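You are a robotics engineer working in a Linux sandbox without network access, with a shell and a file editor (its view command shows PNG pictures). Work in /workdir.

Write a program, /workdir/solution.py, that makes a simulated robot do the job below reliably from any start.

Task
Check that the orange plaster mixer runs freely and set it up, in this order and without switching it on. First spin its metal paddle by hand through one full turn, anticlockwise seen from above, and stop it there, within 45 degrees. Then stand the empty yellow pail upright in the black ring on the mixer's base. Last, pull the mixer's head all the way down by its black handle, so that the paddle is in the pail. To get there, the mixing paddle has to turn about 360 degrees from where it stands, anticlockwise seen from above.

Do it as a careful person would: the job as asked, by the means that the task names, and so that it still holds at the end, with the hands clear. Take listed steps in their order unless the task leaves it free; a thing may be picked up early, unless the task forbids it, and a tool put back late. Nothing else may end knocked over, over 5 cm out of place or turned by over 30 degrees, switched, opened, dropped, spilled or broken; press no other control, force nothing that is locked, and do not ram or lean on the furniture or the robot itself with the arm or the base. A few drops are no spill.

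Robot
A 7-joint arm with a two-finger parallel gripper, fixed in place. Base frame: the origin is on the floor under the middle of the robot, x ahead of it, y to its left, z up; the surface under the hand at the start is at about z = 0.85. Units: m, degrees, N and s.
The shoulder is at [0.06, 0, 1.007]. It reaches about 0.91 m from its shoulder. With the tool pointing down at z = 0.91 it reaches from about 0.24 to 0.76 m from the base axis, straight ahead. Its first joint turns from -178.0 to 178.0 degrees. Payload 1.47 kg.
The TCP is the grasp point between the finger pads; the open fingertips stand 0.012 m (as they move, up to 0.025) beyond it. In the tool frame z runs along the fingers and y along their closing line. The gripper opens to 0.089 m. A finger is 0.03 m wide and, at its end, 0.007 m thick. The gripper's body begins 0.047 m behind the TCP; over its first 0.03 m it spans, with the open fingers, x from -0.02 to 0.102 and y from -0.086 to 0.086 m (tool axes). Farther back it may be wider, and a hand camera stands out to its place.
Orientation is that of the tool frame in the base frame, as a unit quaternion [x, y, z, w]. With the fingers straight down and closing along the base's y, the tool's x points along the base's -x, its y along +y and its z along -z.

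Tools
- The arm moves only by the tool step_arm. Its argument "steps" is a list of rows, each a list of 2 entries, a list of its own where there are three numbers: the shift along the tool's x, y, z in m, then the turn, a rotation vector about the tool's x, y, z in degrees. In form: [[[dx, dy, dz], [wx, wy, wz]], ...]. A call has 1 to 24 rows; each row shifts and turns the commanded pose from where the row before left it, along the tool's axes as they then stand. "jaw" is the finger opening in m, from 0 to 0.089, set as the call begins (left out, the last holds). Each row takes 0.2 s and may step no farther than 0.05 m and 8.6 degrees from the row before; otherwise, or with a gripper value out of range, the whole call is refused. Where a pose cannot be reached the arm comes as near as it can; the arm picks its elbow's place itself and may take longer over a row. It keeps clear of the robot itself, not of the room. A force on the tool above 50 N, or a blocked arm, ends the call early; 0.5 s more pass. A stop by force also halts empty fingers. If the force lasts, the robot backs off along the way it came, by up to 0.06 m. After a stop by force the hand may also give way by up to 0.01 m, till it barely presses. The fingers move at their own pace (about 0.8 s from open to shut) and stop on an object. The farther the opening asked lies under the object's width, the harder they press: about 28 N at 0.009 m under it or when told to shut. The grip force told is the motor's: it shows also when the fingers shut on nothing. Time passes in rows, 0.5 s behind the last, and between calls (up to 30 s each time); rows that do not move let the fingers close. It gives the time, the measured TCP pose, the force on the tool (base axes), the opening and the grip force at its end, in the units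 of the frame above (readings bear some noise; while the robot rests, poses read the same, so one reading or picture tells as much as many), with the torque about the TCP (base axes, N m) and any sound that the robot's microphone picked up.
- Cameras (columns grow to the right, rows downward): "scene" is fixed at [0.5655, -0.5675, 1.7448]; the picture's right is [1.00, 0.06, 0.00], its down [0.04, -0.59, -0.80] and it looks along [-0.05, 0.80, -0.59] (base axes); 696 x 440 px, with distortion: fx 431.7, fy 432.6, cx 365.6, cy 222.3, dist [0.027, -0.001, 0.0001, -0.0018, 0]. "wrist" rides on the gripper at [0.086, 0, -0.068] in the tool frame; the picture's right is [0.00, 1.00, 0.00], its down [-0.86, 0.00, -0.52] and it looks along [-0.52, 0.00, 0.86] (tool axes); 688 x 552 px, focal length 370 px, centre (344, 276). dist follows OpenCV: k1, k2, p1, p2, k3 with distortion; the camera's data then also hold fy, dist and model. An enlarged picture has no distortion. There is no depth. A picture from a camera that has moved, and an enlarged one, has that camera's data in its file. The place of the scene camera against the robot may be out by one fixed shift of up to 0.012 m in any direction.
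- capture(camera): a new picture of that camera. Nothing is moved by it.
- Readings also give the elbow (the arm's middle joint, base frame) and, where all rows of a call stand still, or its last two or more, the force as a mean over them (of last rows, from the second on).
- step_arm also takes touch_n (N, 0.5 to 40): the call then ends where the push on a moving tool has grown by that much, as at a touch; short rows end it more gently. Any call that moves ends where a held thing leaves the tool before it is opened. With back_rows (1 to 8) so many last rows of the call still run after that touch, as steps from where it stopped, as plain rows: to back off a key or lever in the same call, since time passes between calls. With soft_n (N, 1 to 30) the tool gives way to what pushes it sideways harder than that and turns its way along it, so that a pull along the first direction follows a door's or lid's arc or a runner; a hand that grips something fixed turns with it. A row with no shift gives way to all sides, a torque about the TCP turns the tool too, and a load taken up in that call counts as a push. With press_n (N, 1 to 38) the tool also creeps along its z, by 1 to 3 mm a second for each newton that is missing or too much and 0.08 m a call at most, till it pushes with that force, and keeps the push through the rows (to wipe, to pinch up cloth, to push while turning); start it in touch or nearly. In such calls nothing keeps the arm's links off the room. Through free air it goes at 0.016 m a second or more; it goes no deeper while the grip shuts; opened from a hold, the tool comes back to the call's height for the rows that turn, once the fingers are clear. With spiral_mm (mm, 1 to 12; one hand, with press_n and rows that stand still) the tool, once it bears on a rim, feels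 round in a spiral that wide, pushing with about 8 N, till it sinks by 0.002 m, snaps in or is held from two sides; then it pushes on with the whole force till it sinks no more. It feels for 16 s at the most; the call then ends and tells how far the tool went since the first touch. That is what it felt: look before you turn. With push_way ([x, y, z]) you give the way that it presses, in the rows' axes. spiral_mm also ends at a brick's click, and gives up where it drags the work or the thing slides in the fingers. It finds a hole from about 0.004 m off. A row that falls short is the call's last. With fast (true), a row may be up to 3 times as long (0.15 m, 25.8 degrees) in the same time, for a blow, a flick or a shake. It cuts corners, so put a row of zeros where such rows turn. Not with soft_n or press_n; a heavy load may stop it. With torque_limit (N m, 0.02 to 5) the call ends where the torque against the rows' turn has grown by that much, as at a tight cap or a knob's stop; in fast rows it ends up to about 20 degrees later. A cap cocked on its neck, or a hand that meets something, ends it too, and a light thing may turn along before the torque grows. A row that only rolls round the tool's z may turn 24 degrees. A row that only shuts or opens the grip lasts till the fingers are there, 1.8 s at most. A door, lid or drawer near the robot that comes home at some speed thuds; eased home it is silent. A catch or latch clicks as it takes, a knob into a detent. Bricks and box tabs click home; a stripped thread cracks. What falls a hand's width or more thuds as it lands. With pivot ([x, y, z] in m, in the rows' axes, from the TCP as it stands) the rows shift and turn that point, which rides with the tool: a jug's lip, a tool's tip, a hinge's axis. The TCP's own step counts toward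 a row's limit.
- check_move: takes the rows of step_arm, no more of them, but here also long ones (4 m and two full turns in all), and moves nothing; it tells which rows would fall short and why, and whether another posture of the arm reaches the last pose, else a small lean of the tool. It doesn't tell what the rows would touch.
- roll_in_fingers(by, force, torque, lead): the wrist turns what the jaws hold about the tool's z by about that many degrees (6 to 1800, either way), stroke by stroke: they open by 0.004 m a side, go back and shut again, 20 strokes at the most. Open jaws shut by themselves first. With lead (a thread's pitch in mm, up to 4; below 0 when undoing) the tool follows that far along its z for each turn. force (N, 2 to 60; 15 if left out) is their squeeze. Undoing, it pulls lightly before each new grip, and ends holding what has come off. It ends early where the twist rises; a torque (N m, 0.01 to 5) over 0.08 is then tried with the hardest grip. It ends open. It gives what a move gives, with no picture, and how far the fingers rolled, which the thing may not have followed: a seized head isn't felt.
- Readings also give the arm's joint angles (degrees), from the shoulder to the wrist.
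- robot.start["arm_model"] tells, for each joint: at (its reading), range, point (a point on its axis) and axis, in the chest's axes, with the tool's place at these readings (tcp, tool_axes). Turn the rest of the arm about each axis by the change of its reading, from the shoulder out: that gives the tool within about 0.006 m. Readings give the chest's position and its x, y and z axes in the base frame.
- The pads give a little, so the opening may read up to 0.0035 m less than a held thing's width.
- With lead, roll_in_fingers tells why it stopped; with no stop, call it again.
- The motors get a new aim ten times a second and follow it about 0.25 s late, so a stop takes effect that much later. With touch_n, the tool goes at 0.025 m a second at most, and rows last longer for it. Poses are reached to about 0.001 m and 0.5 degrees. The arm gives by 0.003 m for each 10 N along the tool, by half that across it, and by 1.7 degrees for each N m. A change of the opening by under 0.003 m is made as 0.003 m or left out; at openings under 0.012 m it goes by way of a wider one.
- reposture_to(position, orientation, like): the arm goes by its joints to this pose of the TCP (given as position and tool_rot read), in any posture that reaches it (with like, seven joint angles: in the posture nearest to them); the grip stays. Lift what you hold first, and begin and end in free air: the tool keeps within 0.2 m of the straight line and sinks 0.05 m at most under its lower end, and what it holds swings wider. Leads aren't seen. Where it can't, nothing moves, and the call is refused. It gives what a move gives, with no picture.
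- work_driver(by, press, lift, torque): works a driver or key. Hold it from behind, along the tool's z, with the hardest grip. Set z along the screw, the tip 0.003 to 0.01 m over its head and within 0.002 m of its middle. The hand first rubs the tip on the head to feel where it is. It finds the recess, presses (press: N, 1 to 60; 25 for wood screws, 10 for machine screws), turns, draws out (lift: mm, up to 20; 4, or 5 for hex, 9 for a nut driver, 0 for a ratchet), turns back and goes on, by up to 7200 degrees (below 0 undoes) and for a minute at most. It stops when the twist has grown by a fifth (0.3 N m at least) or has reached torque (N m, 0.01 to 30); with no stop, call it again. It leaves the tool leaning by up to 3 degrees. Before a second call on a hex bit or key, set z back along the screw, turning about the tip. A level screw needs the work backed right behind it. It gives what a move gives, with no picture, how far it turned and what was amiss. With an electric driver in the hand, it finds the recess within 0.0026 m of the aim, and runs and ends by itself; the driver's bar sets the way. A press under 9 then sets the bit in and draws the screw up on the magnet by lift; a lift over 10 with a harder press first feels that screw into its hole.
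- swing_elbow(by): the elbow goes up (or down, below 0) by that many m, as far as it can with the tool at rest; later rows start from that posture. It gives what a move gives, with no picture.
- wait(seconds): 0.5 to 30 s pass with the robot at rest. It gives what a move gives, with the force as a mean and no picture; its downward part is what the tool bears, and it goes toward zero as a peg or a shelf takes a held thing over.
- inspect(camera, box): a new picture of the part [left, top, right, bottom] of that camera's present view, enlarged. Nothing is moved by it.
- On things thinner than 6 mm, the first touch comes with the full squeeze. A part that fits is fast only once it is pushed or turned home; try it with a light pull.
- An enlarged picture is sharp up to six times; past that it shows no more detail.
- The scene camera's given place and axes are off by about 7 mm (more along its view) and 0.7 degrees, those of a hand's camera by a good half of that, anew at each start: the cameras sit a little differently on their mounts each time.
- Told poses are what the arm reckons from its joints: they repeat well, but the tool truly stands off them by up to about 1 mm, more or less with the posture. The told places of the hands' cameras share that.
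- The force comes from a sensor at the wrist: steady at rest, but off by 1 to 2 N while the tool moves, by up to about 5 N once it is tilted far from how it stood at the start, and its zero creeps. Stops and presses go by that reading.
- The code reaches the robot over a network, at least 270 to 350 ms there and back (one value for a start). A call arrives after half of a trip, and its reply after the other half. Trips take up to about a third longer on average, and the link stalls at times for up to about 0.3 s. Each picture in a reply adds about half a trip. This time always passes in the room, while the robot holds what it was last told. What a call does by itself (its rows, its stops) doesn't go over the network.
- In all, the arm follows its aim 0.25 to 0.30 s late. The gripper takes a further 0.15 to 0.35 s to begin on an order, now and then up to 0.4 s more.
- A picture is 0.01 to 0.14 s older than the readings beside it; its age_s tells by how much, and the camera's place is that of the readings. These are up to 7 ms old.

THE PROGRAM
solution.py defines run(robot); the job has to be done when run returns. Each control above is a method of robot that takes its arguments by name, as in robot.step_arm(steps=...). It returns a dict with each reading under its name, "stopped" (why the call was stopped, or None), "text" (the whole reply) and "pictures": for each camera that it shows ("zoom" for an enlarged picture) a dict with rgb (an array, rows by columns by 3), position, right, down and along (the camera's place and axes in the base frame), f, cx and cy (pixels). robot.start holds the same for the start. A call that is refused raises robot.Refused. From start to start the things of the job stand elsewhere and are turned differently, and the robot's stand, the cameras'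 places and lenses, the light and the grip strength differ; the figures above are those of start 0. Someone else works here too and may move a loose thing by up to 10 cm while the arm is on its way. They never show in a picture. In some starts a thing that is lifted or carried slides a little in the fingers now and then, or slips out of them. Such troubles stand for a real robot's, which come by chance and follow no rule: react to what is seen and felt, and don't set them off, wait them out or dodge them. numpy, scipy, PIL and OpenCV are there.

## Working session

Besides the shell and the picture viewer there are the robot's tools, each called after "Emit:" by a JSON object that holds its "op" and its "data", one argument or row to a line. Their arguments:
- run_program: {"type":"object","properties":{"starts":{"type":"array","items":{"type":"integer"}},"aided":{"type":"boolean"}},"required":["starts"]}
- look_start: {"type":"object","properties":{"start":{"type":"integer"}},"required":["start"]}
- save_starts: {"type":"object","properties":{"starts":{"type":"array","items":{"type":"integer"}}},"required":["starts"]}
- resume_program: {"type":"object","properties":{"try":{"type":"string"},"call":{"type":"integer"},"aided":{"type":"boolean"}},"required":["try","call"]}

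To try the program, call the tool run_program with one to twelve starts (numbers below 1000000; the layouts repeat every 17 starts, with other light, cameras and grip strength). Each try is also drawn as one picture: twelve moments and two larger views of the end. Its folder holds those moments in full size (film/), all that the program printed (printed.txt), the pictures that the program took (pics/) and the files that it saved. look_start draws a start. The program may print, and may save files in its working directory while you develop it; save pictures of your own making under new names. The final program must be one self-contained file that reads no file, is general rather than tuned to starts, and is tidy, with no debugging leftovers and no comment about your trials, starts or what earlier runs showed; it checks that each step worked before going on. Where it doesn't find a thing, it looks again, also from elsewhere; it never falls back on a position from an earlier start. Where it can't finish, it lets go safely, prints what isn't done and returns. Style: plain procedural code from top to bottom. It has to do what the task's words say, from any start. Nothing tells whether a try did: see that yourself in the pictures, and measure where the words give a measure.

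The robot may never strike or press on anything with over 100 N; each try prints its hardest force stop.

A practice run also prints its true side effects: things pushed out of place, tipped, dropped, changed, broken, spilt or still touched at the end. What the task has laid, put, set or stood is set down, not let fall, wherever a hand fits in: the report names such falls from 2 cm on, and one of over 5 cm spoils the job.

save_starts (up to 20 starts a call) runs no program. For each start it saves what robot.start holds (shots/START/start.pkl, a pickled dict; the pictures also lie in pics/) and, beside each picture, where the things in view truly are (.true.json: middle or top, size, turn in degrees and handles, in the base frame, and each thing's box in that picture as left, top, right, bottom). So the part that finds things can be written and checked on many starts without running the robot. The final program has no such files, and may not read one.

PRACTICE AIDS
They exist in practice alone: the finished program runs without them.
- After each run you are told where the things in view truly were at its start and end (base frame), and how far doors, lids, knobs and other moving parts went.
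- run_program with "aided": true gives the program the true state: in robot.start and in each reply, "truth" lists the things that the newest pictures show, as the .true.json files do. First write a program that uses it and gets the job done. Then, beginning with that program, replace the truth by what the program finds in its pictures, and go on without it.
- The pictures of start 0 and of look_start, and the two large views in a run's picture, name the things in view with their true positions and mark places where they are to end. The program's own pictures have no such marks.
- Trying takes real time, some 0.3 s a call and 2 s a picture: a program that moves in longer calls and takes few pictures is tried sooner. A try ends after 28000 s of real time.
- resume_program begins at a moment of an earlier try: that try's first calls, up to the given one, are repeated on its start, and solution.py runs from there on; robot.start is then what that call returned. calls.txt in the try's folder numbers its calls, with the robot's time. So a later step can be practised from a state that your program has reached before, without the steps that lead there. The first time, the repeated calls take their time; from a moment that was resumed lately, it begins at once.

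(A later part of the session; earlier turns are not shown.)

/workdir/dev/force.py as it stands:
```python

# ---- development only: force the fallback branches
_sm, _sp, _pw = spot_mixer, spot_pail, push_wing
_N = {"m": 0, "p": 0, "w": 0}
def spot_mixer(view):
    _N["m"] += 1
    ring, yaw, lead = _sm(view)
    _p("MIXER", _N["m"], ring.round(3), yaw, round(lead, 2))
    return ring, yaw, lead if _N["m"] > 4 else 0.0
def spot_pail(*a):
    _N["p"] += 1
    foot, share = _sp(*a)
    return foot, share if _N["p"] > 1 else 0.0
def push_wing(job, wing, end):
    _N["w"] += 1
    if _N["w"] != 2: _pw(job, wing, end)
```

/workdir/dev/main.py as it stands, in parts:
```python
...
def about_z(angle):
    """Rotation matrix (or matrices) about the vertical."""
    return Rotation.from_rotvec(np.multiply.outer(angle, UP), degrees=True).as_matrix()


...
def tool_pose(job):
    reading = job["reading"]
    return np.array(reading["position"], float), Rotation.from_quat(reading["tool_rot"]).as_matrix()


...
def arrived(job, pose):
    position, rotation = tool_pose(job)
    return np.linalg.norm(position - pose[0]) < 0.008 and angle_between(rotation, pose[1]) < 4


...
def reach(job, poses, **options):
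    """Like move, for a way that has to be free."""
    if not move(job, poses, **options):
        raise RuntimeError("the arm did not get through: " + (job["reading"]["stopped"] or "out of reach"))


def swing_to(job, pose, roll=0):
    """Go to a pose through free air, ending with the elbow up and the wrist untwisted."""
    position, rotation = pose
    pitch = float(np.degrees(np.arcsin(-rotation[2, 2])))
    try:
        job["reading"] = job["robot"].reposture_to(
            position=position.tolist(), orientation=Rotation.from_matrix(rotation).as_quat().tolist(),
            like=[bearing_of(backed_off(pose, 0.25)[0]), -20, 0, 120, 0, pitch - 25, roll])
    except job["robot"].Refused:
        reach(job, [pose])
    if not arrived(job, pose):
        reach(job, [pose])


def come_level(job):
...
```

Emit:
{"op": "run_program", "data": {
  "starts": [25,32,27],
  "aided": true
}}

```text
start 25: the program ran to its end; ended at 166 s after 92 calls; force stops 0; side effects: none; picture: runs/021_start25/film.png
truly, at the start (base frame, m): mixing paddle middle [0.62, 0.1, 1.192], turned to 0.0 degrees (shut 0.0, open 360.0); mixing pail middle [0.55, 0.401, 0.925], turned 176.0 degrees; mixer base top [0.62, 0.1, 0.87], turned -90.0 degrees; mixer head middle [0.64, 0.1, 1.38], slid to 0.24 (shut 0.0, open 0.24); mixer switch middle [0.505, -0.005, 0.881], turned to -0.0 degrees (shut 0.0, open 50.0)
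truly, at the end (base frame, m): mixing paddle middle [0.62, 0.1, 0.952], turned to 361.5 degrees (shut 0.0, open 360.0); mixing pail middle [0.621, 0.099, 0.945], turned -180.0 degrees; mixer head middle [0.64, 0.1, 1.14], slid to 0.0 (shut 0.0, open 0.24); mixer switch middle [0.505, -0.005, 0.881], turned to -0.0 degrees (shut 0.0, open 50.0)
truly, parts that move: mixing paddle turns from 0 (shut) to 360 (open) degrees: 0 at the start, 0 to 361.5 on the way, 361.5 at the end; mixer head slides from 0 (shut) to 240 (open) mm: 240 at the start, -0 to 240 on the way, 0 at the end; mixer switch turns from 0 (shut) to 50 (open) degrees: -0 at the start, -0 to -0 on the way, -0 at the end; kitchen scale tare button slides from 0 (shut) to 2 (open) mm: -0 at the start, -0 to -0 on the way, -0 at the end
The paddle has turned 360 degrees.
The pail stands in the ring.
The head is all the way down.

start 32: the program ran to its end; ended at 171 s after 94 calls; force stops 0; side effects: none; picture: runs/021_start32/film.png
truly, at the start (base frame, m): mixing paddle middle [0.474, 0.544, 1.192], turned to 0.0 degrees (shut 0.0, open 360.0); mixing pail middle [0.127, 0.647, 0.925], turned 73.0 degrees; mixer base top [0.474, 0.544, 0.87], turned -45.0 degrees; mixer head middle [0.488, 0.558, 1.38], slid to 0.24 (shut 0.0, open 0.24)
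truly, at the end (base frame, m): mixing paddle middle [0.474, 0.544, 0.952], turned to 360.8 degrees (shut 0.0, open 360.0); mixing pail middle [0.474, 0.544, 0.945], turned 77.0 degrees; mixer head middle [0.488, 0.558, 1.14], slid to 0.0 (shut 0.0, open 0.24); mixer switch middle [0.467, 0.389, 0.881], turned to -0.0 degrees (shut 0.0, open 50.0)
truly, parts that move: mixing paddle turns from 0 (shut) to 360 (open) degrees: 0 at the start, 0 to 360.8 on the way, 360.8 at the end; mixer head slides from 0 (shut) to 240 (open) mm: 240 at the start, 0 to 240 on the way, 0 at the end; mixer switch turns from 0 (shut) to 50 (open) degrees: -0 at the start, -0 to -0 on the way, -0 at the end; kitchen scale tare button slides from 0 (shut) to 2 (open) mm: -0 at the start, -0 to -0 on the way, -0 at the end
The paddle has turned 361 degrees.
The pail stands in the ring.
The head is all the way down.

start 27: the program ran to its end; ended at 14 s after 12 calls; force stops 0; side effects: none; picture: runs/021_start27/film.png
truly, at the start (base frame, m): mixing paddle middle [0.67, 0.0, 1.192], turned to 0.0 degrees (shut 0.0, open 360.0); mixing pail middle [0.526, 0.267, 0.925], turned -24.0 degrees; mixer base top [0.67, 0.0, 0.87], turned -90.0 degrees; mixer head middle [0.69, 0.0, 1.38], slid to 0.24 (shut 0.0, open 0.24); mixer switch middle [0.555, -0.105, 0.881], turned to -0.0 degrees (shut 0.0, open 50.0)
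truly, at the end (base frame, m): mixing paddle middle [0.67, 0.0, 1.192], turned to 0.0 degrees (shut 0.0, open 360.0); mixing pail middle [0.526, 0.267, 0.925], turned -24.0 degrees; mixer base top [0.67, 0.0, 0.87], turned -90.0 degrees; mixer head middle [0.69, 0.0, 1.38], slid to 0.24 (shut 0.0, open 0.24)
truly, parts that move: mixing paddle turns from 0 (shut) to 360 (open) degrees: 0 at the start, 0 to 0 on the way, 0 at the end; mixer head slides from 0 (shut) to 240 (open) mm: 240 at the start, 240 to 240 on the way, 240 at the end; mixer switch turns from 0 (shut) to 50 (open) degrees: -0 at the start, -0 to -0 on the way, -0 at the end
Not done: spinning the paddle, standing the pail in the ring, pulling the head down (the arm did not get through: out of reach).
```

```bash
cd /workdir && cp dev/main.py solution.py && md5sum solution.py; for d in runs/021*; do echo == $d; grep -E "MIXER|SPOT|search|WING|CAL" $d/trace.txt | cut -c1-110 | head -24; done
```

```text
e624bf02d310cb7ed96882acb22796ac  solution.py
== runs/021_start25
MIXER 1 [0.619 0.074 0.87 ] 0.0 0.44
MIXER 2 [0.625 0.101 0.87 ] -0.5 0.6
   move search_mixer<survey_mixer 2.1 True [-0.3395 -0.0747  0.36  ] [69, -50, -24, 103, -22, 122, -140] [0.2,
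MIXER 3 [0.628 0.104 0.87 ] 0.0 0.55
MIXER 4 [0.619 0.074 0.87 ] 0.0 0.43
   move search_mixer<survey_mixer 5.3 True [-0.4136  0.0767  0.3597] [86, -38, -17, 103, -12, 114, -152] [-0.1
MIXER 5 [0.625 0.101 0.87 ] -1.0 0.25
MIXER 6 [0.619 0.074 0.87 ] 0.0 0.43
MIXER 7 [0.61  0.095 0.87 ] -0.5 0.62
CAL [0.6199 0.0993 0.8694] -0.5 [-0.1 -0.7 -0.6] [-0.8  0.   6.  13.6 -3.9  1.9]
WING 91.0 90.0
WING 157.0 156.5
WING 158.0 156.5
WING 74.0 73.5
WING 154.0 154.7
WING 72.0 71.30000000000001
WING 91.0 91.5
SPOT [-0.082  0.279 -0.02 ] 0.68
   move search_pail<place_pail 103.4 True [-0.2002  0.0605  0.2494] [55, -55, -34, 150, -5, 34, -30] [0.4, -0.
SPOT [-0.083  0.299 -0.02 ] 0.81
   move inspect_pail<search_pail 107.0 True [-0.1215  0.2585  0.231 ] [57, -6, -17, 114, -3, 40, 2] [0.6, -0.3
SPOT [-0.077  0.299 -0.02 ] 1.0
SPOT [-0.073  0.3   -0.02 ] 0.5
SPOT [ 0.001 -0.001  0.   ] 1.0
== runs/021_start27
MIXER 1 [ 0.664 -0.007  0.87 ] 2.0 0.43
MIXER 2 [ 0.667 -0.004  0.87 ] 0.5 0.42
   move search_mixer<survey_mixer 1.3 True [-0.3837  0.0208  0.3591] [74, -52, -25, 103, -24, 124, -136] [-0.3
MIXER 3 [ 0.664 -0.004  0.87 ] 1.0 0.4
MIXER 4 [ 0.664 -0.007  0.87 ] 2.0 0.42
   move search_mixer<survey_mixer 4.5 True [-0.4465  0.1923  0.3602] [92, -40, -19, 102, -13, 115, -149] [0.3,
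MIXER 5 [0.67  0.002 0.87 ] 0.5 0.02
MIXER 6 [ 0.664 -0.007  0.87 ] 2.0 0.43
== runs/021_start32
MIXER 1 [0.475 0.536 0.87 ] 45.5 0.51
MIXER 2 [0.412 0.443 0.87 ] -38.0 0.0
   move search_mixer<survey_mixer 1.3 True [-0.5192 -0.2362  0.3592] [50, -44, -20, 104, -16, 118, -152] [0.2,
MIXER 3 [0.409 0.44  0.87 ] 53.0 0.0
MIXER 4 [0.475 0.536 0.87 ] 45.5 0.5
   move search_mixer<survey_mixer 5.3 True [-0.3247 -0.002   0.36  ] [66, -36, -8, 103, -5, 112, -163] [0.4, 0
MIXER 5 [0.469 0.542 0.87 ] 44.5 0.45
MIXER 6 [0.475 0.536 0.87 ] 45.5 0.5
MIXER 7 [0.472 0.536 0.87 ] 46.0 0.58
CAL [0.4738 0.5441 0.8691] 46.0 [-0.2  0.1 -0.9] [-2.9 -1.8 -0.2 -1.1  0.3  1.3]
WING 89.0 90.0
WING 156.0 157.3
WING 156.0 157.3
WING 73.0 73.4
WING 157.0 157.89999999999998
WING 73.0 74.60000000000002
WING 90.0 90.80000000000001
SPOT [-0.185  0.336  0.   ] 1.0
   move search_pail<place_pail 106.8 True [-0.1995  0.0594  0.251 ] [108, -32, -48, 130, 17, 34, -55] [-0.3, 1
SPOT [-0.171  0.321 -0.02 ] 1.0
   move inspect_pail<search_pail 110.5 True [-0.2116  0.2808  0.2291] [102, -1, -18, 110, 2, 40, -4] [0.3, 0.4
SPOT [-0.163  0.321 -0.02 ] 1.0
SPOT [-0.1   0.32 -0.02] 0.58
SPOT [-0.095  0.322 -0.02 ] 0.58
```

```bash
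cd /workdir && tail -5 runs/021_start27/trace.txt | cut -c1-360; grep -n "def search_mixer" -A 22 dev/main.py
```

```text
MIXER 6 [ 0.664 -0.007  0.87 ] 2.0 0.43
   move survey_mixer<<module> 6.6 True [-0.4428  0.2027  0.3603] [92, -40, -19, 102, -13, 115, -149] [0.1, -0.2, -0.1] 0.0888 0.0  
   move swing_to<swing_to 9.4 False [-0.3456  0.1182  0.3146] [153, -72, -25, 108, -55, 156, -176] [-0.1, -0.3, -0.1] 0.0888 0.1  ["out of reach, approached as far as the arm can: row 9 (row 9: the arm would meet the robot's body; short by 0.017 m and 8.0 degrees)"]
   jaw 12.6 0.04 [-0.3457  0.1179  0.3147] [153, -72, -25, 108, -55, 156, -176] [0.0, -0.4, -0.2] 0.0396 0.0  
   move <module><_run_code 14.0 False [-0.3497  0.121   0.3271] [153, -69, -25, 106, -55, 157, -176] [0.0, -0.4, 0.0] 0.0396 0.1  ["out of reach, approached as far as the arm can: row 1 (row 1: the arm would meet the robot's body; short by 0.026 m and 0.0 degrees)"]
297:def search_mixer(job):
298-    """Find the mixer roughly, turning the hand from side to side if neither camera shows it."""
299-    position, rotation = tool_pose(job)
300-    views = [mounted(picture, np.zeros(6)) for picture in job["robot"].start["pictures"].values()]
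301-    for bearing in (0, 40, 80, 40, 0, -40, -80, None):
302-        job["ring"], job["yaw"], lead = max(map(spot_mixer, views), key=lambda found: found[2])
303-        if lead > 0.12:
304-            return views
305-        if bearing is not None:
306-            reach(job, [(about_z(bearing) @ (0.28, 0, position[2]), about_z(bearing) @ rotation)])
307-            views = [look(job), look(job, "scene")]
308-    raise RuntimeError("the mixer is not to be seen")
309-
310-
311-def survey_mixer(job):
312-    """Find the mixer, bring the hand round to its front and measure the ring's place closely."""
313-    search_mixer(job)
314-    views = [mounted(job["robot"].start["pictures"]["wrist"], np.zeros(6))]
315-    position, rotation = tool_pose(job)
316-    u, v, h = on_mixer(job, position)
317-    reach(job, [(place(job, min(u, -0.33), v, h), rotation)])
318-    for back, heading in ((0.21, 0), (0.24, 20), (0.24, -20)):
319-        swing_to(job, pose_at(job, -back, 0, 0.25, heading, 45))
```

```bash
cd /workdir && grep -v "step_arm$\|capture$" runs/019_start219/calls.txt runs/021_start27/calls.txt | cut -c1-250; python - <<'E'
s=open('dev/main.py').read()
old='''    except job["robot"].Refused:
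        reach(job, [pose])
    if not arrived(job, pose):
'''
new='''    except job["robot"].Refused:
        here, axes = tool_pose(job)
        unwind = roll - job["reading"]["joint angles"][6]
        reach(job, [(here, axes @ about_z(share * unwind)) for share in (0.5, 1)])
    if not arrived(job, pose):
'''
assert s.count(old)==1
s=s.replace(old,new)
old='''        if lead > 0.12:
            return views
'''
assert s.count(old)==1
s=s.replace(old,'''        if lead > 0.12:
            return
''')
open('dev/main.py','w').write(s)
E
cat > dev/refuse.py <<'E'

# ---- development only: have every swing refused
_run2 = run
class _NoSwing:
    def __init__(self, robot): self._r = robot
    def __getattr__(self, name): return getattr(self._r, name)
    def reposture_to(self, **k): raise self._r.Refused("forced")
def run(robot):
    _run2(_NoSwing(robot))
E
cat dev/main.py dev/tail.py dev/force.py dev/refuse.py > solution.py; python -c "import solution"
```

```text
runs/019_start219/calls.txt:2 5.6 s reposture_to
runs/019_start219/calls.txt:67 129.6 s reposture_to
```

Emit:
{"op": "run_program", "data": {
  "starts": [27,32,25],
  "aided": true
}}

```text
start 27: the program ran to its end; ended at 145 s after 83 calls; force stops 0; side effects: mixer head is still touched; picture: runs/022_start27/film.png
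truly, at the start (base frame, m): mixing paddle middle [0.67, 0.0, 1.192], turned to 0.0 degrees (shut 0.0, open 360.0); mixing pail middle [0.526, 0.267, 0.925], turned -24.0 degrees; mixer base top [0.67, 0.0, 0.87], turned -90.0 degrees; mixer head middle [0.69, 0.0, 1.38], slid to 0.24 (shut 0.0, open 0.24); mixer switch middle [0.555, -0.105, 0.881], turned to -0.0 degrees (shut 0.0, open 50.0)
truly, at the end (base frame, m): mixing paddle middle [0.67, 0.0, 1.192], turned to 360.8 degrees (shut 0.0, open 360.0); mixing pail middle [0.67, 0.0, 0.945], turned -25.0 degrees; mixer base top [0.67, 0.0, 0.87], turned -90.0 degrees; mixer head middle [0.69, 0.0, 1.38], slid to 0.24 (shut 0.0, open 0.24); mixer switch middle [0.555, -0.105, 0.881], turned to -0.0 degrees (shut 0.0, open 50.0); measuring jug middle [0.769, 0.28, 0.922], turned 110.0 degrees
truly, parts that move: mixing paddle turns from 0 (shut) to 360 (open) degrees: 0 at the start, 0 to 360.8 on the way, 360.8 at the end; mixer head slides from 0 (shut) to 240 (open) mm: 240 at the start, 240 to 240 on the way, 240 at the end; mixer switch turns from 0 (shut) to 50 (open) degrees: -0 at the start, -0 to -0 on the way, -0 at the end; kitchen scale tare button slides from 0 (shut) to 2 (open) mm: -0 at the start, -0 to -0 on the way, -0 at the end
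The paddle has turned 360 degrees.
Not done: standing the pail in the ring, pulling the head down (the arm did not get through: stopped in row 2: the arm was blocked; the commanded pose is now the measured one).

start 32: the program ran to its end; ended at 254 s after 118 calls; force stops 0; side effects: none; picture: runs/022_start32/film.png
truly, at the start (base frame, m): mixing paddle middle [0.474, 0.544, 1.192], turned to 0.0 degrees (shut 0.0, open 360.0); mixing pail middle [0.127, 0.647, 0.925], turned 73.0 degrees; mixer base top [0.474, 0.544, 0.87], turned -45.0 degrees; mixer head middle [0.488, 0.558, 1.38], slid to 0.24 (shut 0.0, open 0.24)
truly, at the end (base frame, m): mixing paddle middle [0.474, 0.544, 0.952], turned to 361.1 degrees (shut 0.0, open 360.0); mixing pail middle [0.473, 0.544, 0.945], turned 78.0 degrees; mixer head middle [0.488, 0.558, 1.14], slid to 0.0 (shut 0.0, open 0.24); mixer switch middle [0.467, 0.389, 0.881], turned to -0.0 degrees (shut 0.0, open 50.0)
truly, parts that move: mixing paddle turns from 0 (shut) to 360 (open) degrees: 0 at the start, 0 to 361.1 on the way, 361.1 at the end; mixer head slides from 0 (shut) to 240 (open) mm: 240 at the start, 0 to 240 on the way, 0 at the end; mixer switch turns from 0 (shut) to 50 (open) degrees: -0 at the start, -0 to -0 on the way, -0 at the end; kitchen scale tare button slides from 0 (shut) to 2 (open) mm: -0 at the start, -0 to -0 on the way, -0 at the end
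The paddle has turned 361 degrees.
The pail stands in the ring.
The head is all the way down.

start 25: the program ran to its end; ended at 268 s after 136 calls; force stops 0; side effects: none; picture: runs/022_start25/film.png
truly, at the start (base frame, m): mixing paddle middle [0.62, 0.1, 1.192], turned to 0.0 degrees (shut 0.0, open 360.0); mixing pail middle [0.55, 0.401, 0.925], turned 176.0 degrees; mixer base top [0.62, 0.1, 0.87], turned -90.0 degrees; mixer head middle [0.64, 0.1, 1.38], slid to 0.24 (shut 0.0, open 0.24); mixer switch middle [0.505, -0.005, 0.881], turned to -0.0 degrees (shut 0.0, open 50.0)
truly, at the end (base frame, m): mixing paddle middle [0.62, 0.1, 0.952], turned to 361.6 degrees (shut 0.0, open 360.0); mixing pail middle [0.619, 0.101, 0.945], turned -179.0 degrees; mixer head middle [0.64, 0.1, 1.14], slid to 0.0 (shut 0.0, open 0.24); mixer switch middle [0.505, -0.005, 0.881], turned to -0.0 degrees (shut 0.0, open 50.0)
truly, parts that move: mixing paddle turns from 0 (shut) to 360 (open) degrees: 0 at the start, 0 to 361.6 on the way, 361.6 at the end; mixer head slides from 0 (shut) to 240 (open) mm: 240 at the start, 0 to 240 on the way, 0 at the end; mixer switch turns from 0 (shut) to 50 (open) degrees: -0 at the start, -0 to -0 on the way, -0 at the end; kitchen scale tare button slides from 0 (shut) to 2 (open) mm: -0 at the start, -0 to -0 on the way, -0 at the end
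The paddle has turned 360 degrees.
The pail stands in the ring.
The head is all the way down.
```

```bash
cd /workdir && cp dev/main.py solution.py; for d in runs/022*; do echo == $d; grep -E "swing |come_level|out of reach" $d/trace.txt | sed -E 's/\] \[[-0-9., ]*\] [0-9.]+ [0-9.]+ /]/' | cut -c1-230; done
```

```text
== runs/022_start25
   swing 14.9  [-0.2095  0.001   0.2498] [8, -57, 7, 154, -6, 39, 17] 
   move come_level<survey_mixer 25.1 True [-0.1366 -0.0792  0.2845] [3, -20, -34, 152, -77, -57, 40] 
   swing 49.8  [-0.2299  0.23    0.2896] [76, -34, -22, 132, -39, 41, 38] 
   move come_level<spin_paddle 55.3 True [-0.1351 -0.0793  0.2843] [58, -63, -61, 138, -154, -8, 102] 
   swing 79.1  [-0.2299  0.2297  0.29  ] [83, -36, -27, 132, -44, 44, 42] 
   move come_level<spin_paddle 84.5 True [-0.1345 -0.0792  0.2847] [58, -63, -64, 139, -145, -8, 91] 
   swing 105.0  [-0.2298  0.2293  0.2902] [80, -35, -25, 132, -42, 43, 41] 
   move come_level<spin_paddle 110.5 True [-0.1342 -0.079   0.2848] [58, -63, -63, 139, -148, -8, 94] 
   swing 132.5  [-0.2301  0.2304  0.2904] [83, -36, -27, 132, -44, 44, 43] 
   move come_level<spin_paddle 137.8 True [-0.1354 -0.0791  0.2851] [57, -63, -63, 140, -146, -8, 92] 
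   swing 157.0  [-0.2298  0.2301  0.2896] [81, -35, -26, 132, -44, 43, 42] 
   move come_level<spin_paddle 163.2 True [-0.1352 -0.0804  0.2844] [58, -64, -63, 139, -147, -8, 93] 
   swing 175.1  [-0.2302  0.2304  0.2905] [80, -35, -25, 132, -42, 43, 41] 
   swing 244.6  [-2.497e-01 -3.000e-04  4.608e-01] [32, -50, 1, 118, -27, 68, 124] 
== runs/022_start27
   swing 14.4  [-0.2106 -0.0009  0.2489] [12, -50, -13, 151, -15, 34, 6] 
   move come_level<survey_mixer 24.5 True [-0.1349 -0.0802  0.2845] [-29, 4, -14, 128, -82, -74, 48] 
   swing 49.5  [-0.2302  0.2296  0.2901] [-45, -27, 45, 107, -131, -58, 133] 
   move come_level<spin_paddle 55.4 True [-0.1345 -0.0796  0.2854] [-65, 6, 24, 126, -83, -71, 48] 
   swing 104.5  [-0.2301  0.2292  0.2904] [-68, -42, 50, 111, -110, -74, 120] 
== runs/022_start32
   swing 15.8  [-0.2106  0.001   0.2502] [11, -41, 40, 139, 37, 32, -16] 
   move come_level<survey_mixer 26.3 True [-0.136  -0.0784  0.2844] [64, 8, -46, 126, -68, -68, 46] 
   swing 54.7  [-0.2297  0.2312  0.2905] [134, -25, -46, 121, -35, 34, 24] 
   move come_level<spin_paddle 61.0 True [-0.1353 -0.0807  0.285 ] [130, -58, -76, 114, -171, -9, 115] 
   swing 83.1  [-0.2304  0.2304  0.2903] [150, -34, -56, 119, -51, 42, 35] 
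   move come_level<spin_paddle 89.2 True [-0.1343 -0.0798  0.286 ] [130, -60, -79, 116, -151, -9, 92] 
   swing 111.0  [-0.2302  0.23    0.29  ] [146, -30, -53, 120, -46, 40, 32] 
   move come_level<spin_paddle 117.0 True [-0.1344 -0.0797  0.2858] [130, -58, -78, 115, -156, -9, 98] 
   swing 139.5  [-0.2303  0.2306  0.29  ] [150, -33, -56, 119, -50, 42, 34] 
   move come_level<spin_paddle 144.9 True [-0.1348 -0.0801  0.2862] [130, -59, -79, 116, -151, -9, 93] 
   swing 164.2  [-0.2302  0.2297  0.2902] [148, -33, -55, 119, -50, 41, 34] 
   move come_level<spin_paddle 170.3 True [-0.1342 -0.0806  0.2858] [130, -60, -79, 116, -154, -8, 95] 
   swing 180.8  [-0.2302  0.2297  0.2896] [146, -31, -54, 120, -46, 39, 31] 
   swing 230.2  [-0.2513  0.0006  0.461 ] [53, -35, 5, 113, -9, 51, 105] 
```

```bash
cd /workdir && md5sum solution.py dev/main.py && wc -l dev/main.py && sed -n 1,420p dev/main.py
```

```text
b64e8c4b6d2c0f7115cffd5dd7fa80d4  solution.py
b64e8c4b6d2c0f7115cffd5dd7fa80d4  dev/main.py
658 dev/main.py
"""Check and set up the plaster mixer: spin its paddle, stand the pail in its ring, lower its head.

Places on the mixer are given as (u, v, h) from the middle of the ring on top of the base:
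u towards the column, v to the left, h up. Lengths are in metres and angles in degrees.
A pose is (position, rotation matrix) of the tool; a pail is (middle of its foot, its axis).
"""
import cv2
import numpy as np
from scipy.ndimage import map_coordinates
from scipy.optimize import least_squares
from scipy.spatial.transform import Rotation

SHOULDER_X, BENCH_Z = 0.06, 0.85
BASE_FRONT, BASE_BACK, BASE_SIDE, BASE_HEIGHT = -0.137, 0.225, 0.14, 0.02
RING_INNER, RING_OUTER, RING_HEIGHT = 0.0755, 0.0895, 0.0115
PAIL_RIM, PAIL_FOOT, PAIL_FLOOR, PAIL_HEIGHT = 0.0823, 0.0707, 0.0687, 0.15
PAIL_SLOPE = (PAIL_RIM - PAIL_FOOT) / PAIL_HEIGHT
HANDLE_U, HANDLE_TOP, HANDLE_BOTTOM = -0.111, 0.475, 0.235
# Edges of one wing of the paddle, from end to end, as (along the wing, across it, h).
WING_EDGES = np.array(
    [[(0.048, side, 0.25), (0.048, side, 0.318)] for side in (-0.0025, 0.0025)]
    + [[(0.047, 0, 0.3195 + rise), (0.008, 0, 0.328 + rise)] for rise in (-0.002, 0.002)]
    + [[(0.043, side, h), (0.008, side, h)]
       for side, h in ((-0.003, 0.297), (0.003, 0.282), (0.003, 0.2615), (-0.003, 0.249), (0, 0.2465))])

CARRY_H = 0.023
UP = np.array([0.0, 0.0, 1.0])
SPOKES = np.array([(np.cos(a), np.sin(a), 0) for a in np.radians(np.arange(0, 360, 3))])
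TANGENTS = np.cross(UP, SPOKES)
STEP_EDGE = np.array([-1.0, 0, 0, 0, 0, 0, 1])
DARK_LINE = np.r_[0.5, np.zeros(7), -1, np.zeros(7), 0.5]


# ---------------------------------------------------------------- moving

def about_z(angle):
    """Rotation matrix (or matrices) about the vertical."""
    return Rotation.from_rotvec(np.multiply.outer(angle, UP), degrees=True).as_matrix()


def angle_between(first, second):
    return np.degrees(Rotation.from_matrix(first.T @ second).magnitude())


def bearing_of(point):
    """The direction of a point from the shoulder, seen from above."""
    return float(np.degrees(np.arctan2(point[1], point[0] - SHOULDER_X)))


def tool_pose(job):
    reading = job["reading"]
    return np.array(reading["position"], float), Rotation.from_quat(reading["tool_rot"]).as_matrix()


def place(job, u, v, h):
    return job["ring"] + about_z(job["yaw"]) @ (u, v, h)


def on_mixer(job, point):
    return about_z(-job["yaw"]) @ (point - job["ring"])


def aim(job, heading, pitch, roll=0):
    """Fingers turned left of the mixer's u by heading and down by pitch; at roll 0 the camera is on top."""
    level = np.array([[0.0, 0, 1], [0, -1, 0], [1, 0, 0]])
    pointed = Rotation.from_euler("ZY", [job["yaw"] + heading, pitch], degrees=True).as_matrix()
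    return pointed @ level @ about_z(roll)


def pose_at(job, u, v, h, heading, pitch, roll=0):
    return place(job, u, v, h), aim(job, heading, pitch, roll)


def shifted(pose, shift):
    return pose[0] + shift, pose[1]


def backed_off(pose, distance):
    return shifted(pose, -distance * pose[1][:, 2])


def arrived(job, pose):
    position, rotation = tool_pose(job)
    return np.linalg.norm(position - pose[0]) < 0.008 and angle_between(rotation, pose[1]) < 4


def move(job, poses, step=0.04, **options):
    """Go straight from pose to pose, ending at any stop. Tell whether the last pose was reached."""
    position, rotation = tool_pose(job)
    rows = []
    for goal, goal_rotation in poses:
        shift = goal - position
        turn = Rotation.from_matrix(rotation.T @ goal_rotation).as_rotvec(degrees=True)
        count = int(max(np.linalg.norm(shift) / step, np.linalg.norm(turn) / 8)) + 1
        for i in range(count):
            axes = rotation @ Rotation.from_rotvec(turn * i / count, degrees=True).as_matrix()
            rows.append([(axes.T @ shift / count).tolist(), (turn / count).tolist()])
        position, rotation = goal, goal_rotation
    for first in range(0, len(rows), 24):
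        job["reading"] = job["robot"].step_arm(steps=rows[first:first + 24], **options)
        if job["reading"]["stopped"]:
            return False
    return arrived(job, poses[-1])


def reach(job, poses, **options):
    """Like move, for a way that has to be free."""
    if not move(job, poses, **options):
        raise RuntimeError("the arm did not get through: " + (job["reading"]["stopped"] or "out of reach"))


def swing_to(job, pose, roll=0):
    """Go to a pose through free air, ending with the elbow up and the wrist untwisted."""
    position, rotation = pose
    pitch = float(np.degrees(np.arcsin(-rotation[2, 2])))
    try:
        job["reading"] = job["robot"].reposture_to(
            position=position.tolist(), orientation=Rotation.from_matrix(rotation).as_quat().tolist(),
            like=[bearing_of(backed_off(pose, 0.25)[0]), -20, 0, 120, 0, pitch - 25, roll])
    except job["robot"].Refused:
        here, axes = tool_pose(job)
        unwind = roll - job["reading"]["joint angles"][6]
        reach(job, [(here, axes @ about_z(share * unwind)) for share in (0.5, 1)])
    if not arrived(job, pose):
        reach(job, [pose])


def come_level(job):
    """Bring the hand level before the paddle, in the arm's own plane so that the wrist does not twist over."""
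    heading = bearing_of(place(job, -0.15, 0, 0)) - job["yaw"]
    reach(job, [pose_at(job, -0.17, 0, 0.22, heading, 45), pose_at(job, -0.13, 0, 0.28, heading, -3),
                pose_at(job, -0.135, -0.08, 0.285, 30, 5)])


def untwist(job):
    """Leave the paddle, straighten the arm's posture well to the side of the mixer and return to its front."""
    reach(job, [backed_off(tool_pose(job), 0.03), pose_at(job, -0.23, 0.23, 0.31, 55, 5)])
    swing_to(job, pose_at(job, -0.23, 0.23, 0.29, 35, 45))
    reach(job, [pose_at(job, -0.21, 0, 0.25, 10, 45)])


def set_jaw(job, opening):
    still = [[0, 0, 0], [0, 0, 0]]
    job["robot"].step_arm(steps=[still], jaw=opening)
    job["reading"] = job["robot"].step_arm(steps=[still] * 2)


def holding(job):
    return 0.0006 < job["reading"]["opening"] < 0.03


def let_go(job):
    """Lower whatever is held until it is borne, then open the fingers."""
    if holding(job):
        move(job, [shifted(tool_pose(job), -0.055 * UP)], step=0.004, touch_n=5)
    set_jaw(job, 0.04)


# ---------------------------------------------------------------- pictures

def mounted(picture, mount):
    """A picture with its camera's place and axes corrected by a shift and a turn in its own axes."""
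    axes = np.column_stack([picture["right"], picture["down"], picture["along"]])
    return dict(picture, eye=picture["position"] + axes @ mount[:3],
                axes=axes @ Rotation.from_rotvec(mount[3:]).as_matrix())


def look(job, camera="wrist"):
    picture = job["robot"].capture(camera=camera)["pictures"][camera]
    return mounted(picture, job["mount"] if camera == "wrist" else np.zeros(6))


def colours(view, blur=0.8):
    return np.moveaxis(cv2.GaussianBlur(view["rgb"].astype(np.float32), (0, 0), blur), -1, 0)


def project(view, points):
    local = (points - view["eye"]) @ view["axes"]
    x, y = np.moveaxis(local[..., :2] / np.maximum(local[..., 2:], 0.01), -1, 0)
    if "dist" in view:
        k1, k2, p1, p2, k3 = view["dist"]
        r2 = np.minimum(x * x + y * y, 2.0)
        gain = 1 + r2 * (k1 + r2 * (k2 + r2 * k3))
        x, y = (x * gain + 2 * p1 * x * y + p2 * (r2 + 2 * x * x),
                y * gain + 2 * p2 * x * y + p1 * (r2 + 2 * y * y))
    return np.stack([view["f"] * x + view["cx"], view.get("fy", view["f"]) * y + view["cy"]], -1)


def sample(image, pixels):
    """The image's values at these pixels; not a number outside it."""
    return map_coordinates(image, [pixels[..., 1], pixels[..., 0]], order=1, cval=np.nan)


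def project_edges(view, points, tangents):
    """Pixels of points on edges, and the unit normals of those edges in the picture."""
    pixels = project(view, points)
    along = project(view, points + 1e-3 * tangents) - pixels
    along /= np.linalg.norm(along, axis=-1, keepdims=True) + 1e-12
    return pixels, np.stack([-along[..., 1], along[..., 0]], -1)


def snap(image, pixels, normals, span, kernel, least):
    """Slide each pixel along its normal to the best match of the kernel; tell which ones found one."""
    half = len(kernel) // 2
    steps = np.arange(-2 * span - half - 1, 2 * span + half + 2) / 2
    profile = sample(image, pixels[:, None] + steps[:, None] * normals[:, None])
    match = np.lib.stride_tricks.sliding_window_view(np.nan_to_num(profile), len(kernel), axis=1) @ kernel
    best = match[:, 1:-1].argmax(1) + 1
    before, peak, after = (match[np.arange(len(pixels)), best + i] for i in (-1, 0, 1))
    fraction = np.clip((after - before) / np.maximum(2 * peak - before - after, 1e-6), -1, 1)
    found = (peak > least) & (peak >= before) & (peak >= after) & np.isfinite(profile).all(1)
    return pixels + (steps[best + half] + fraction / 4)[:, None] * normals, found


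# ---------------------------------------------------------------- finding the mixer

def spot_ring(view):
    """The place where a dark ring on orange shows best, and the share of it that shows."""
    red, green, _ = colours(view)
    cell = 0.003
    x, y = np.meshgrid(np.arange(-0.5, 1.0, cell), np.arange(-1.0, 1.0, cell))
    ground = np.stack([x, y, np.full_like(x, BENCH_Z + BASE_HEIGHT)], -1)
    pixels = project(view, ground + RING_HEIGHT / 2 * UP)
    red, green = np.nan_to_num(sample(red, pixels)), np.nan_to_num(sample(green, pixels))
    orange = np.clip(((red - green) / (red + green + 10) - 0.08) / 0.05, 0, 1)
    shares = []
    for spoke in SPOKES[::5]:
        inside, on, outside = (tuple(-np.round(radius * spoke[1::-1] / cell).astype(int)) for radius in
                               (RING_INNER - 0.018, (RING_INNER + RING_OUTER) / 2, RING_OUTER + 0.018))
        lit = np.minimum(np.roll(red, inside, (0, 1)), np.roll(red, outside, (0, 1)))
        dark = np.clip(1.5 - 1.5 * np.roll(red, on, (0, 1)) / (lit + 1), 0, 1)
        shares.append(dark * np.roll(orange, inside, (0, 1)) * np.roll(orange, outside, (0, 1)))
    share = cv2.GaussianBlur(np.mean(shares, 0), (0, 0), 1)
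    return ground[np.unravel_index(share.argmax(), share.shape)], share.max()


def spot_mixer(view):
    """The ring's place, the heading of the orange base round it, and how sure that is."""
    ring, share = spot_ring(view)
    red, green, _ = colours(view)
    redness = (red - green) / (red + green + 10)
    level = np.median(np.nan_to_num(sample(redness, project(view, ring + 0.04 * SPOKES))))
    orange = np.clip((redness / max(level, 0.05) - 0.5) / 0.35, 0, 1)
    lengthwise, crosswise = np.linspace(-0.12, 0.21, 20), np.linspace(-0.12, 0.12, 16)
    border = np.array([((u, side * BASE_SIDE, 0), (0, side, 0)) for u in lengthwise for side in (-1, 1)]
                      + [((u, v, 0), (np.sign(u), 0, 0)) for u in (BASE_FRONT, BASE_BACK) for v in crosswise])
    long_end = np.array([(u, v, 0) for u in (0.18, 0.2) for v in crosswise])
    yaws = np.arange(-180, 180, 0.5)
    turns = about_z(yaws).transpose(0, 2, 1)
    edge, outward = ring + border[:, 0] @ turns, border[:, 1] @ turns
    edge[..., 2] -= BASE_HEIGHT * (((view["eye"] - edge) * outward).sum(-1) > 0)
    fit = np.nan_to_num(sample(orange, project(view, ring + long_end @ turns)), nan=0.5).mean(1) / 2
    for gap in (0.004, 0.008, 0.014):
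        inside, outside = (sample(orange, project(view, edge + way * gap * outward)) for way in (-1, 1))
        fit += np.nan_to_num(inside - outside).mean(1) / 3
    yaw = yaws[fit.argmax()]
    lead = fit.max() - fit[abs((yaws - yaw + 180) % 360 - 180) > 30].max()
    return ring, yaw, lead if share > 0.5 else 0.0


def ring_outline(view, ring):
    """Points and tangents of the ring's outer and inner outline, as the camera sees them."""
    facing = SPOKES @ (view["eye"] - ring)
    outer = ring + RING_OUTER * SPOKES + RING_HEIGHT * np.outer(facing < RING_OUTER, UP)
    inner = ring + RING_INNER * SPOKES + RING_HEIGHT * np.outer(facing > RING_INNER, UP)
    return np.vstack([outer, inner]), np.vstack([TANGENTS, -TANGENTS])


def calibrate(job, views):
    """Fit the ring's place and the wrist camera's mount to views of the ring from several sides."""
    spotted = [(view, *spot_ring(view)) for view in views]
    spotted = [(view, colours(view)[0], ring) for view, ring, share in spotted if share > 0.4]
    if len(spotted) < 3:
        raise RuntimeError("the ring is not seen from enough sides")
    guess = np.r_[job["ring"], np.zeros(6)]
    spread = np.r_[0.05, 0.05, 0.003, [0.005] * 3, [0.007] * 3]
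    state = guess
    for round_, span in enumerate((8, 6, 4, 3, 2)):
        edges = []
        for view, red, ring in spotted:
            seen = mounted(view, state[3:]) if round_ else view
            pixels, normals = project_edges(seen, *ring_outline(seen, state[:3] if round_ else ring))
            edges.append((view, normals, *snap(red, pixels, normals, span, STEP_EDGE, 15)))

        def misfit(probe):
            gaps = []
            for view, normals, pixels, found in edges:
                seen = mounted(view, probe[3:])
                gaps.append(((project(seen, ring_outline(seen, probe[:3])[0]) - pixels) * normals).sum(1)[found])
            return np.concatenate(gaps + [1.2 * (probe - guess) / spread])

        result = least_squares(misfit, state, loss="soft_l1", x_scale=0.005)
        state = result.x
    if np.median(abs(result.fun)) > 1.5:
        raise RuntimeError("the views of the ring do not agree")
    job["ring"], job["mount"] = state[:3], state[3:]


def search_mixer(job):
    """Find the mixer roughly, turning the hand from side to side if neither camera shows it."""
    position, rotation = tool_pose(job)
    views = [mounted(picture, np.zeros(6)) for picture in job["robot"].start["pictures"].values()]
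    for bearing in (0, 40, 80, 40, 0, -40, -80, None):
        job["ring"], job["yaw"], lead = max(map(spot_mixer, views), key=lambda found: found[2])
        if lead > 0.12:
            return
        if bearing is not None:
            reach(job, [(about_z(bearing) @ (0.28, 0, position[2]), about_z(bearing) @ rotation)])
            views = [look(job), look(job, "scene")]
    raise RuntimeError("the mixer is not to be seen")


def survey_mixer(job):
    """Find the mixer, bring the hand round to its front and measure the ring's place closely."""
    search_mixer(job)
    views = [mounted(job["robot"].start["pictures"]["wrist"], np.zeros(6))]
    position, rotation = tool_pose(job)
    u, v, h = on_mixer(job, position)
    reach(job, [(place(job, min(u, -0.33), v, h), rotation)])
    for back, heading in ((0.21, 0), (0.24, 20), (0.24, -20)):
        swing_to(job, pose_at(job, -back, 0, 0.25, heading, 45))
        views.append(look(job))
        ring, yaw, lead = spot_mixer(views[-1])
        if lead > 0.12:
            job["ring"], job["yaw"] = ring, yaw
            break
    else:
        raise RuntimeError("the mixer is not where it seemed to be")
    for way in ([(-0.12, 0.07, 0.18, -30, 42)], [(-0.14, 0, 0.18, 15, 48), (-0.095, 0.03, 0.17, 45, 55)]):
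        reach(job, [pose_at(job, *point) for point in way])
        views.append(look(job))
    come_level(job)
    calibrate(job, views + [look(job)])


# ---------------------------------------------------------------- the paddle

def paddle_evidence(job, view, wings):
    """For each wing angle, how well the picture's edges run along those of the paddle."""
    slopes = np.array([cv2.Sobel(c, cv2.CV_32F, 1, 0) + 1j * cv2.Sobel(c, cv2.CV_32F, 0, 1)
                       for c in colours(view)]) / 8
    grain = (slopes ** 2).sum(0) / ((abs(slopes) ** 2).sum(0) + 40)
    edges = np.vstack([WING_EDGES, WING_EDGES * (-1, 1, 1)])
    runs = np.tile(edges[:, 1] - edges[:, 0], (14, 1))
    points = np.linspace(edges[:, 0], edges[:, 1], 14).reshape(-1, 3)
    turns = about_z(job["yaw"] + 180 + wings).transpose(0, 2, 1)
    pixels, normals = project_edges(view, job["ring"] + points @ turns, runs @ turns)
    shaft, across = project_edges(view, job["ring"] + points * UP, UP)
    clear_of_shaft = abs(((pixels - shaft) * across).sum(-1)) > 13
    wanted = clear_of_shaft * (normals[..., 0] - 1j * normals[..., 1]) ** 2
    return np.max([np.nan_to_num((sample(grain, pixels + (x, y)) * wanted).real).mean(1)
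                   for x in (-2, 0, 2) for y in (-2, 0, 2)], 0)


def paddle_lookout(job, heading):
    return backed_off(pose_at(job, 0, 0, 0.285 - 0.011, heading, 5), 0.13)


def wing_angle(job):
    """The wings' angle from the mixer's front, anticlockwise and modulo 180."""
    wings = np.arange(360.0)
    evidence = []
    for heading in (24, 48, 36):
        reach(job, [paddle_lookout(job, heading)])
        evidence.append(paddle_evidence(job, look(job), wings))
        fit = np.mean(evidence, 0)
        wing = wings[fit.argmax()]
        lead = fit.max() - fit[abs((wings - wing + 90) % 180 - 90) > 20].max()
        if lead > 0.15:
            return wing % 180
    raise RuntimeError("the paddle is not to be made out")


def push_wing(job, wing, end):
    """Reach in behind a wing with the shut fingers and push it round to the end angle."""
    def fingertip(u, v, angle):
        return backed_off(pose_at(job, u, v, 0.29, 10 + 18 * np.clip(angle / 140, 0, 1), 5), 0.02)

    angles = np.linspace(wing - 38, end - 16, int((end - wing + 22) / 10) + 2)
    u, v, _ = about_z(angles[0]) @ (-0.044, 0, 0)
    arc = [fingertip(*(about_z(angle) @ (-0.038, 0, 0))[:2], angle) for angle in angles[1:]]
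    if move(job, [fingertip(-0.085, v, angles[0])]):
        move(job, [fingertip(u, v, angles[0])] + arc, touch_n=10)
        aside = about_z(job["yaw"]) @ (0, -0.004, 0)
        reach(job, [shifted(backed_off(tool_pose(job), 0.02), aside), backed_off(tool_pose(job), 0.06)])


def spin_paddle(job):
    """Push the paddle through one turn in strokes, measuring what each stroke did."""
    set_jaw(job, 0.0)
    wing, turned, stalls = wing_angle(job), 0.0, 0
    while turned < 350:
        wing = (wing + 40) % 180 - 40
        push_wing(job, wing, min(wing + 360 - turned, wing + 95, 156))
        gain = (wing_angle(job) - wing + 40) % 180 - 40
        wing, turned = wing + gain, turned + gain
        stalls += gain < 4
        if stalls > 2:
            raise RuntimeError(f"the paddle does not run freely beyond {turned:.0f} degrees")
        if gain < 4 or np.abs(job["reading"]["joint angles"][4:]).max() > 145:
            untwist(job)
            come_level(job)
    if turned > 400:
        raise RuntimeError(f"the paddle ran on to {turned:.0f} degrees")
    print(f"The paddle has turned {turned:.0f} degrees.")


# ---------------------------------------------------------------- the pail

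def yellowness(view):
    red, green, blue = colours(view, 1.0) + 10
    return np.log(green * green / red / blue)


def lean(pail):
    return np.degrees(np.arccos(min(pail[1][2], 1.0)))


def spot_pail(view, around, span, cell, heights):
    """The foot of the upright pail whose outline best bounds something yellow, and the share that does."""
```

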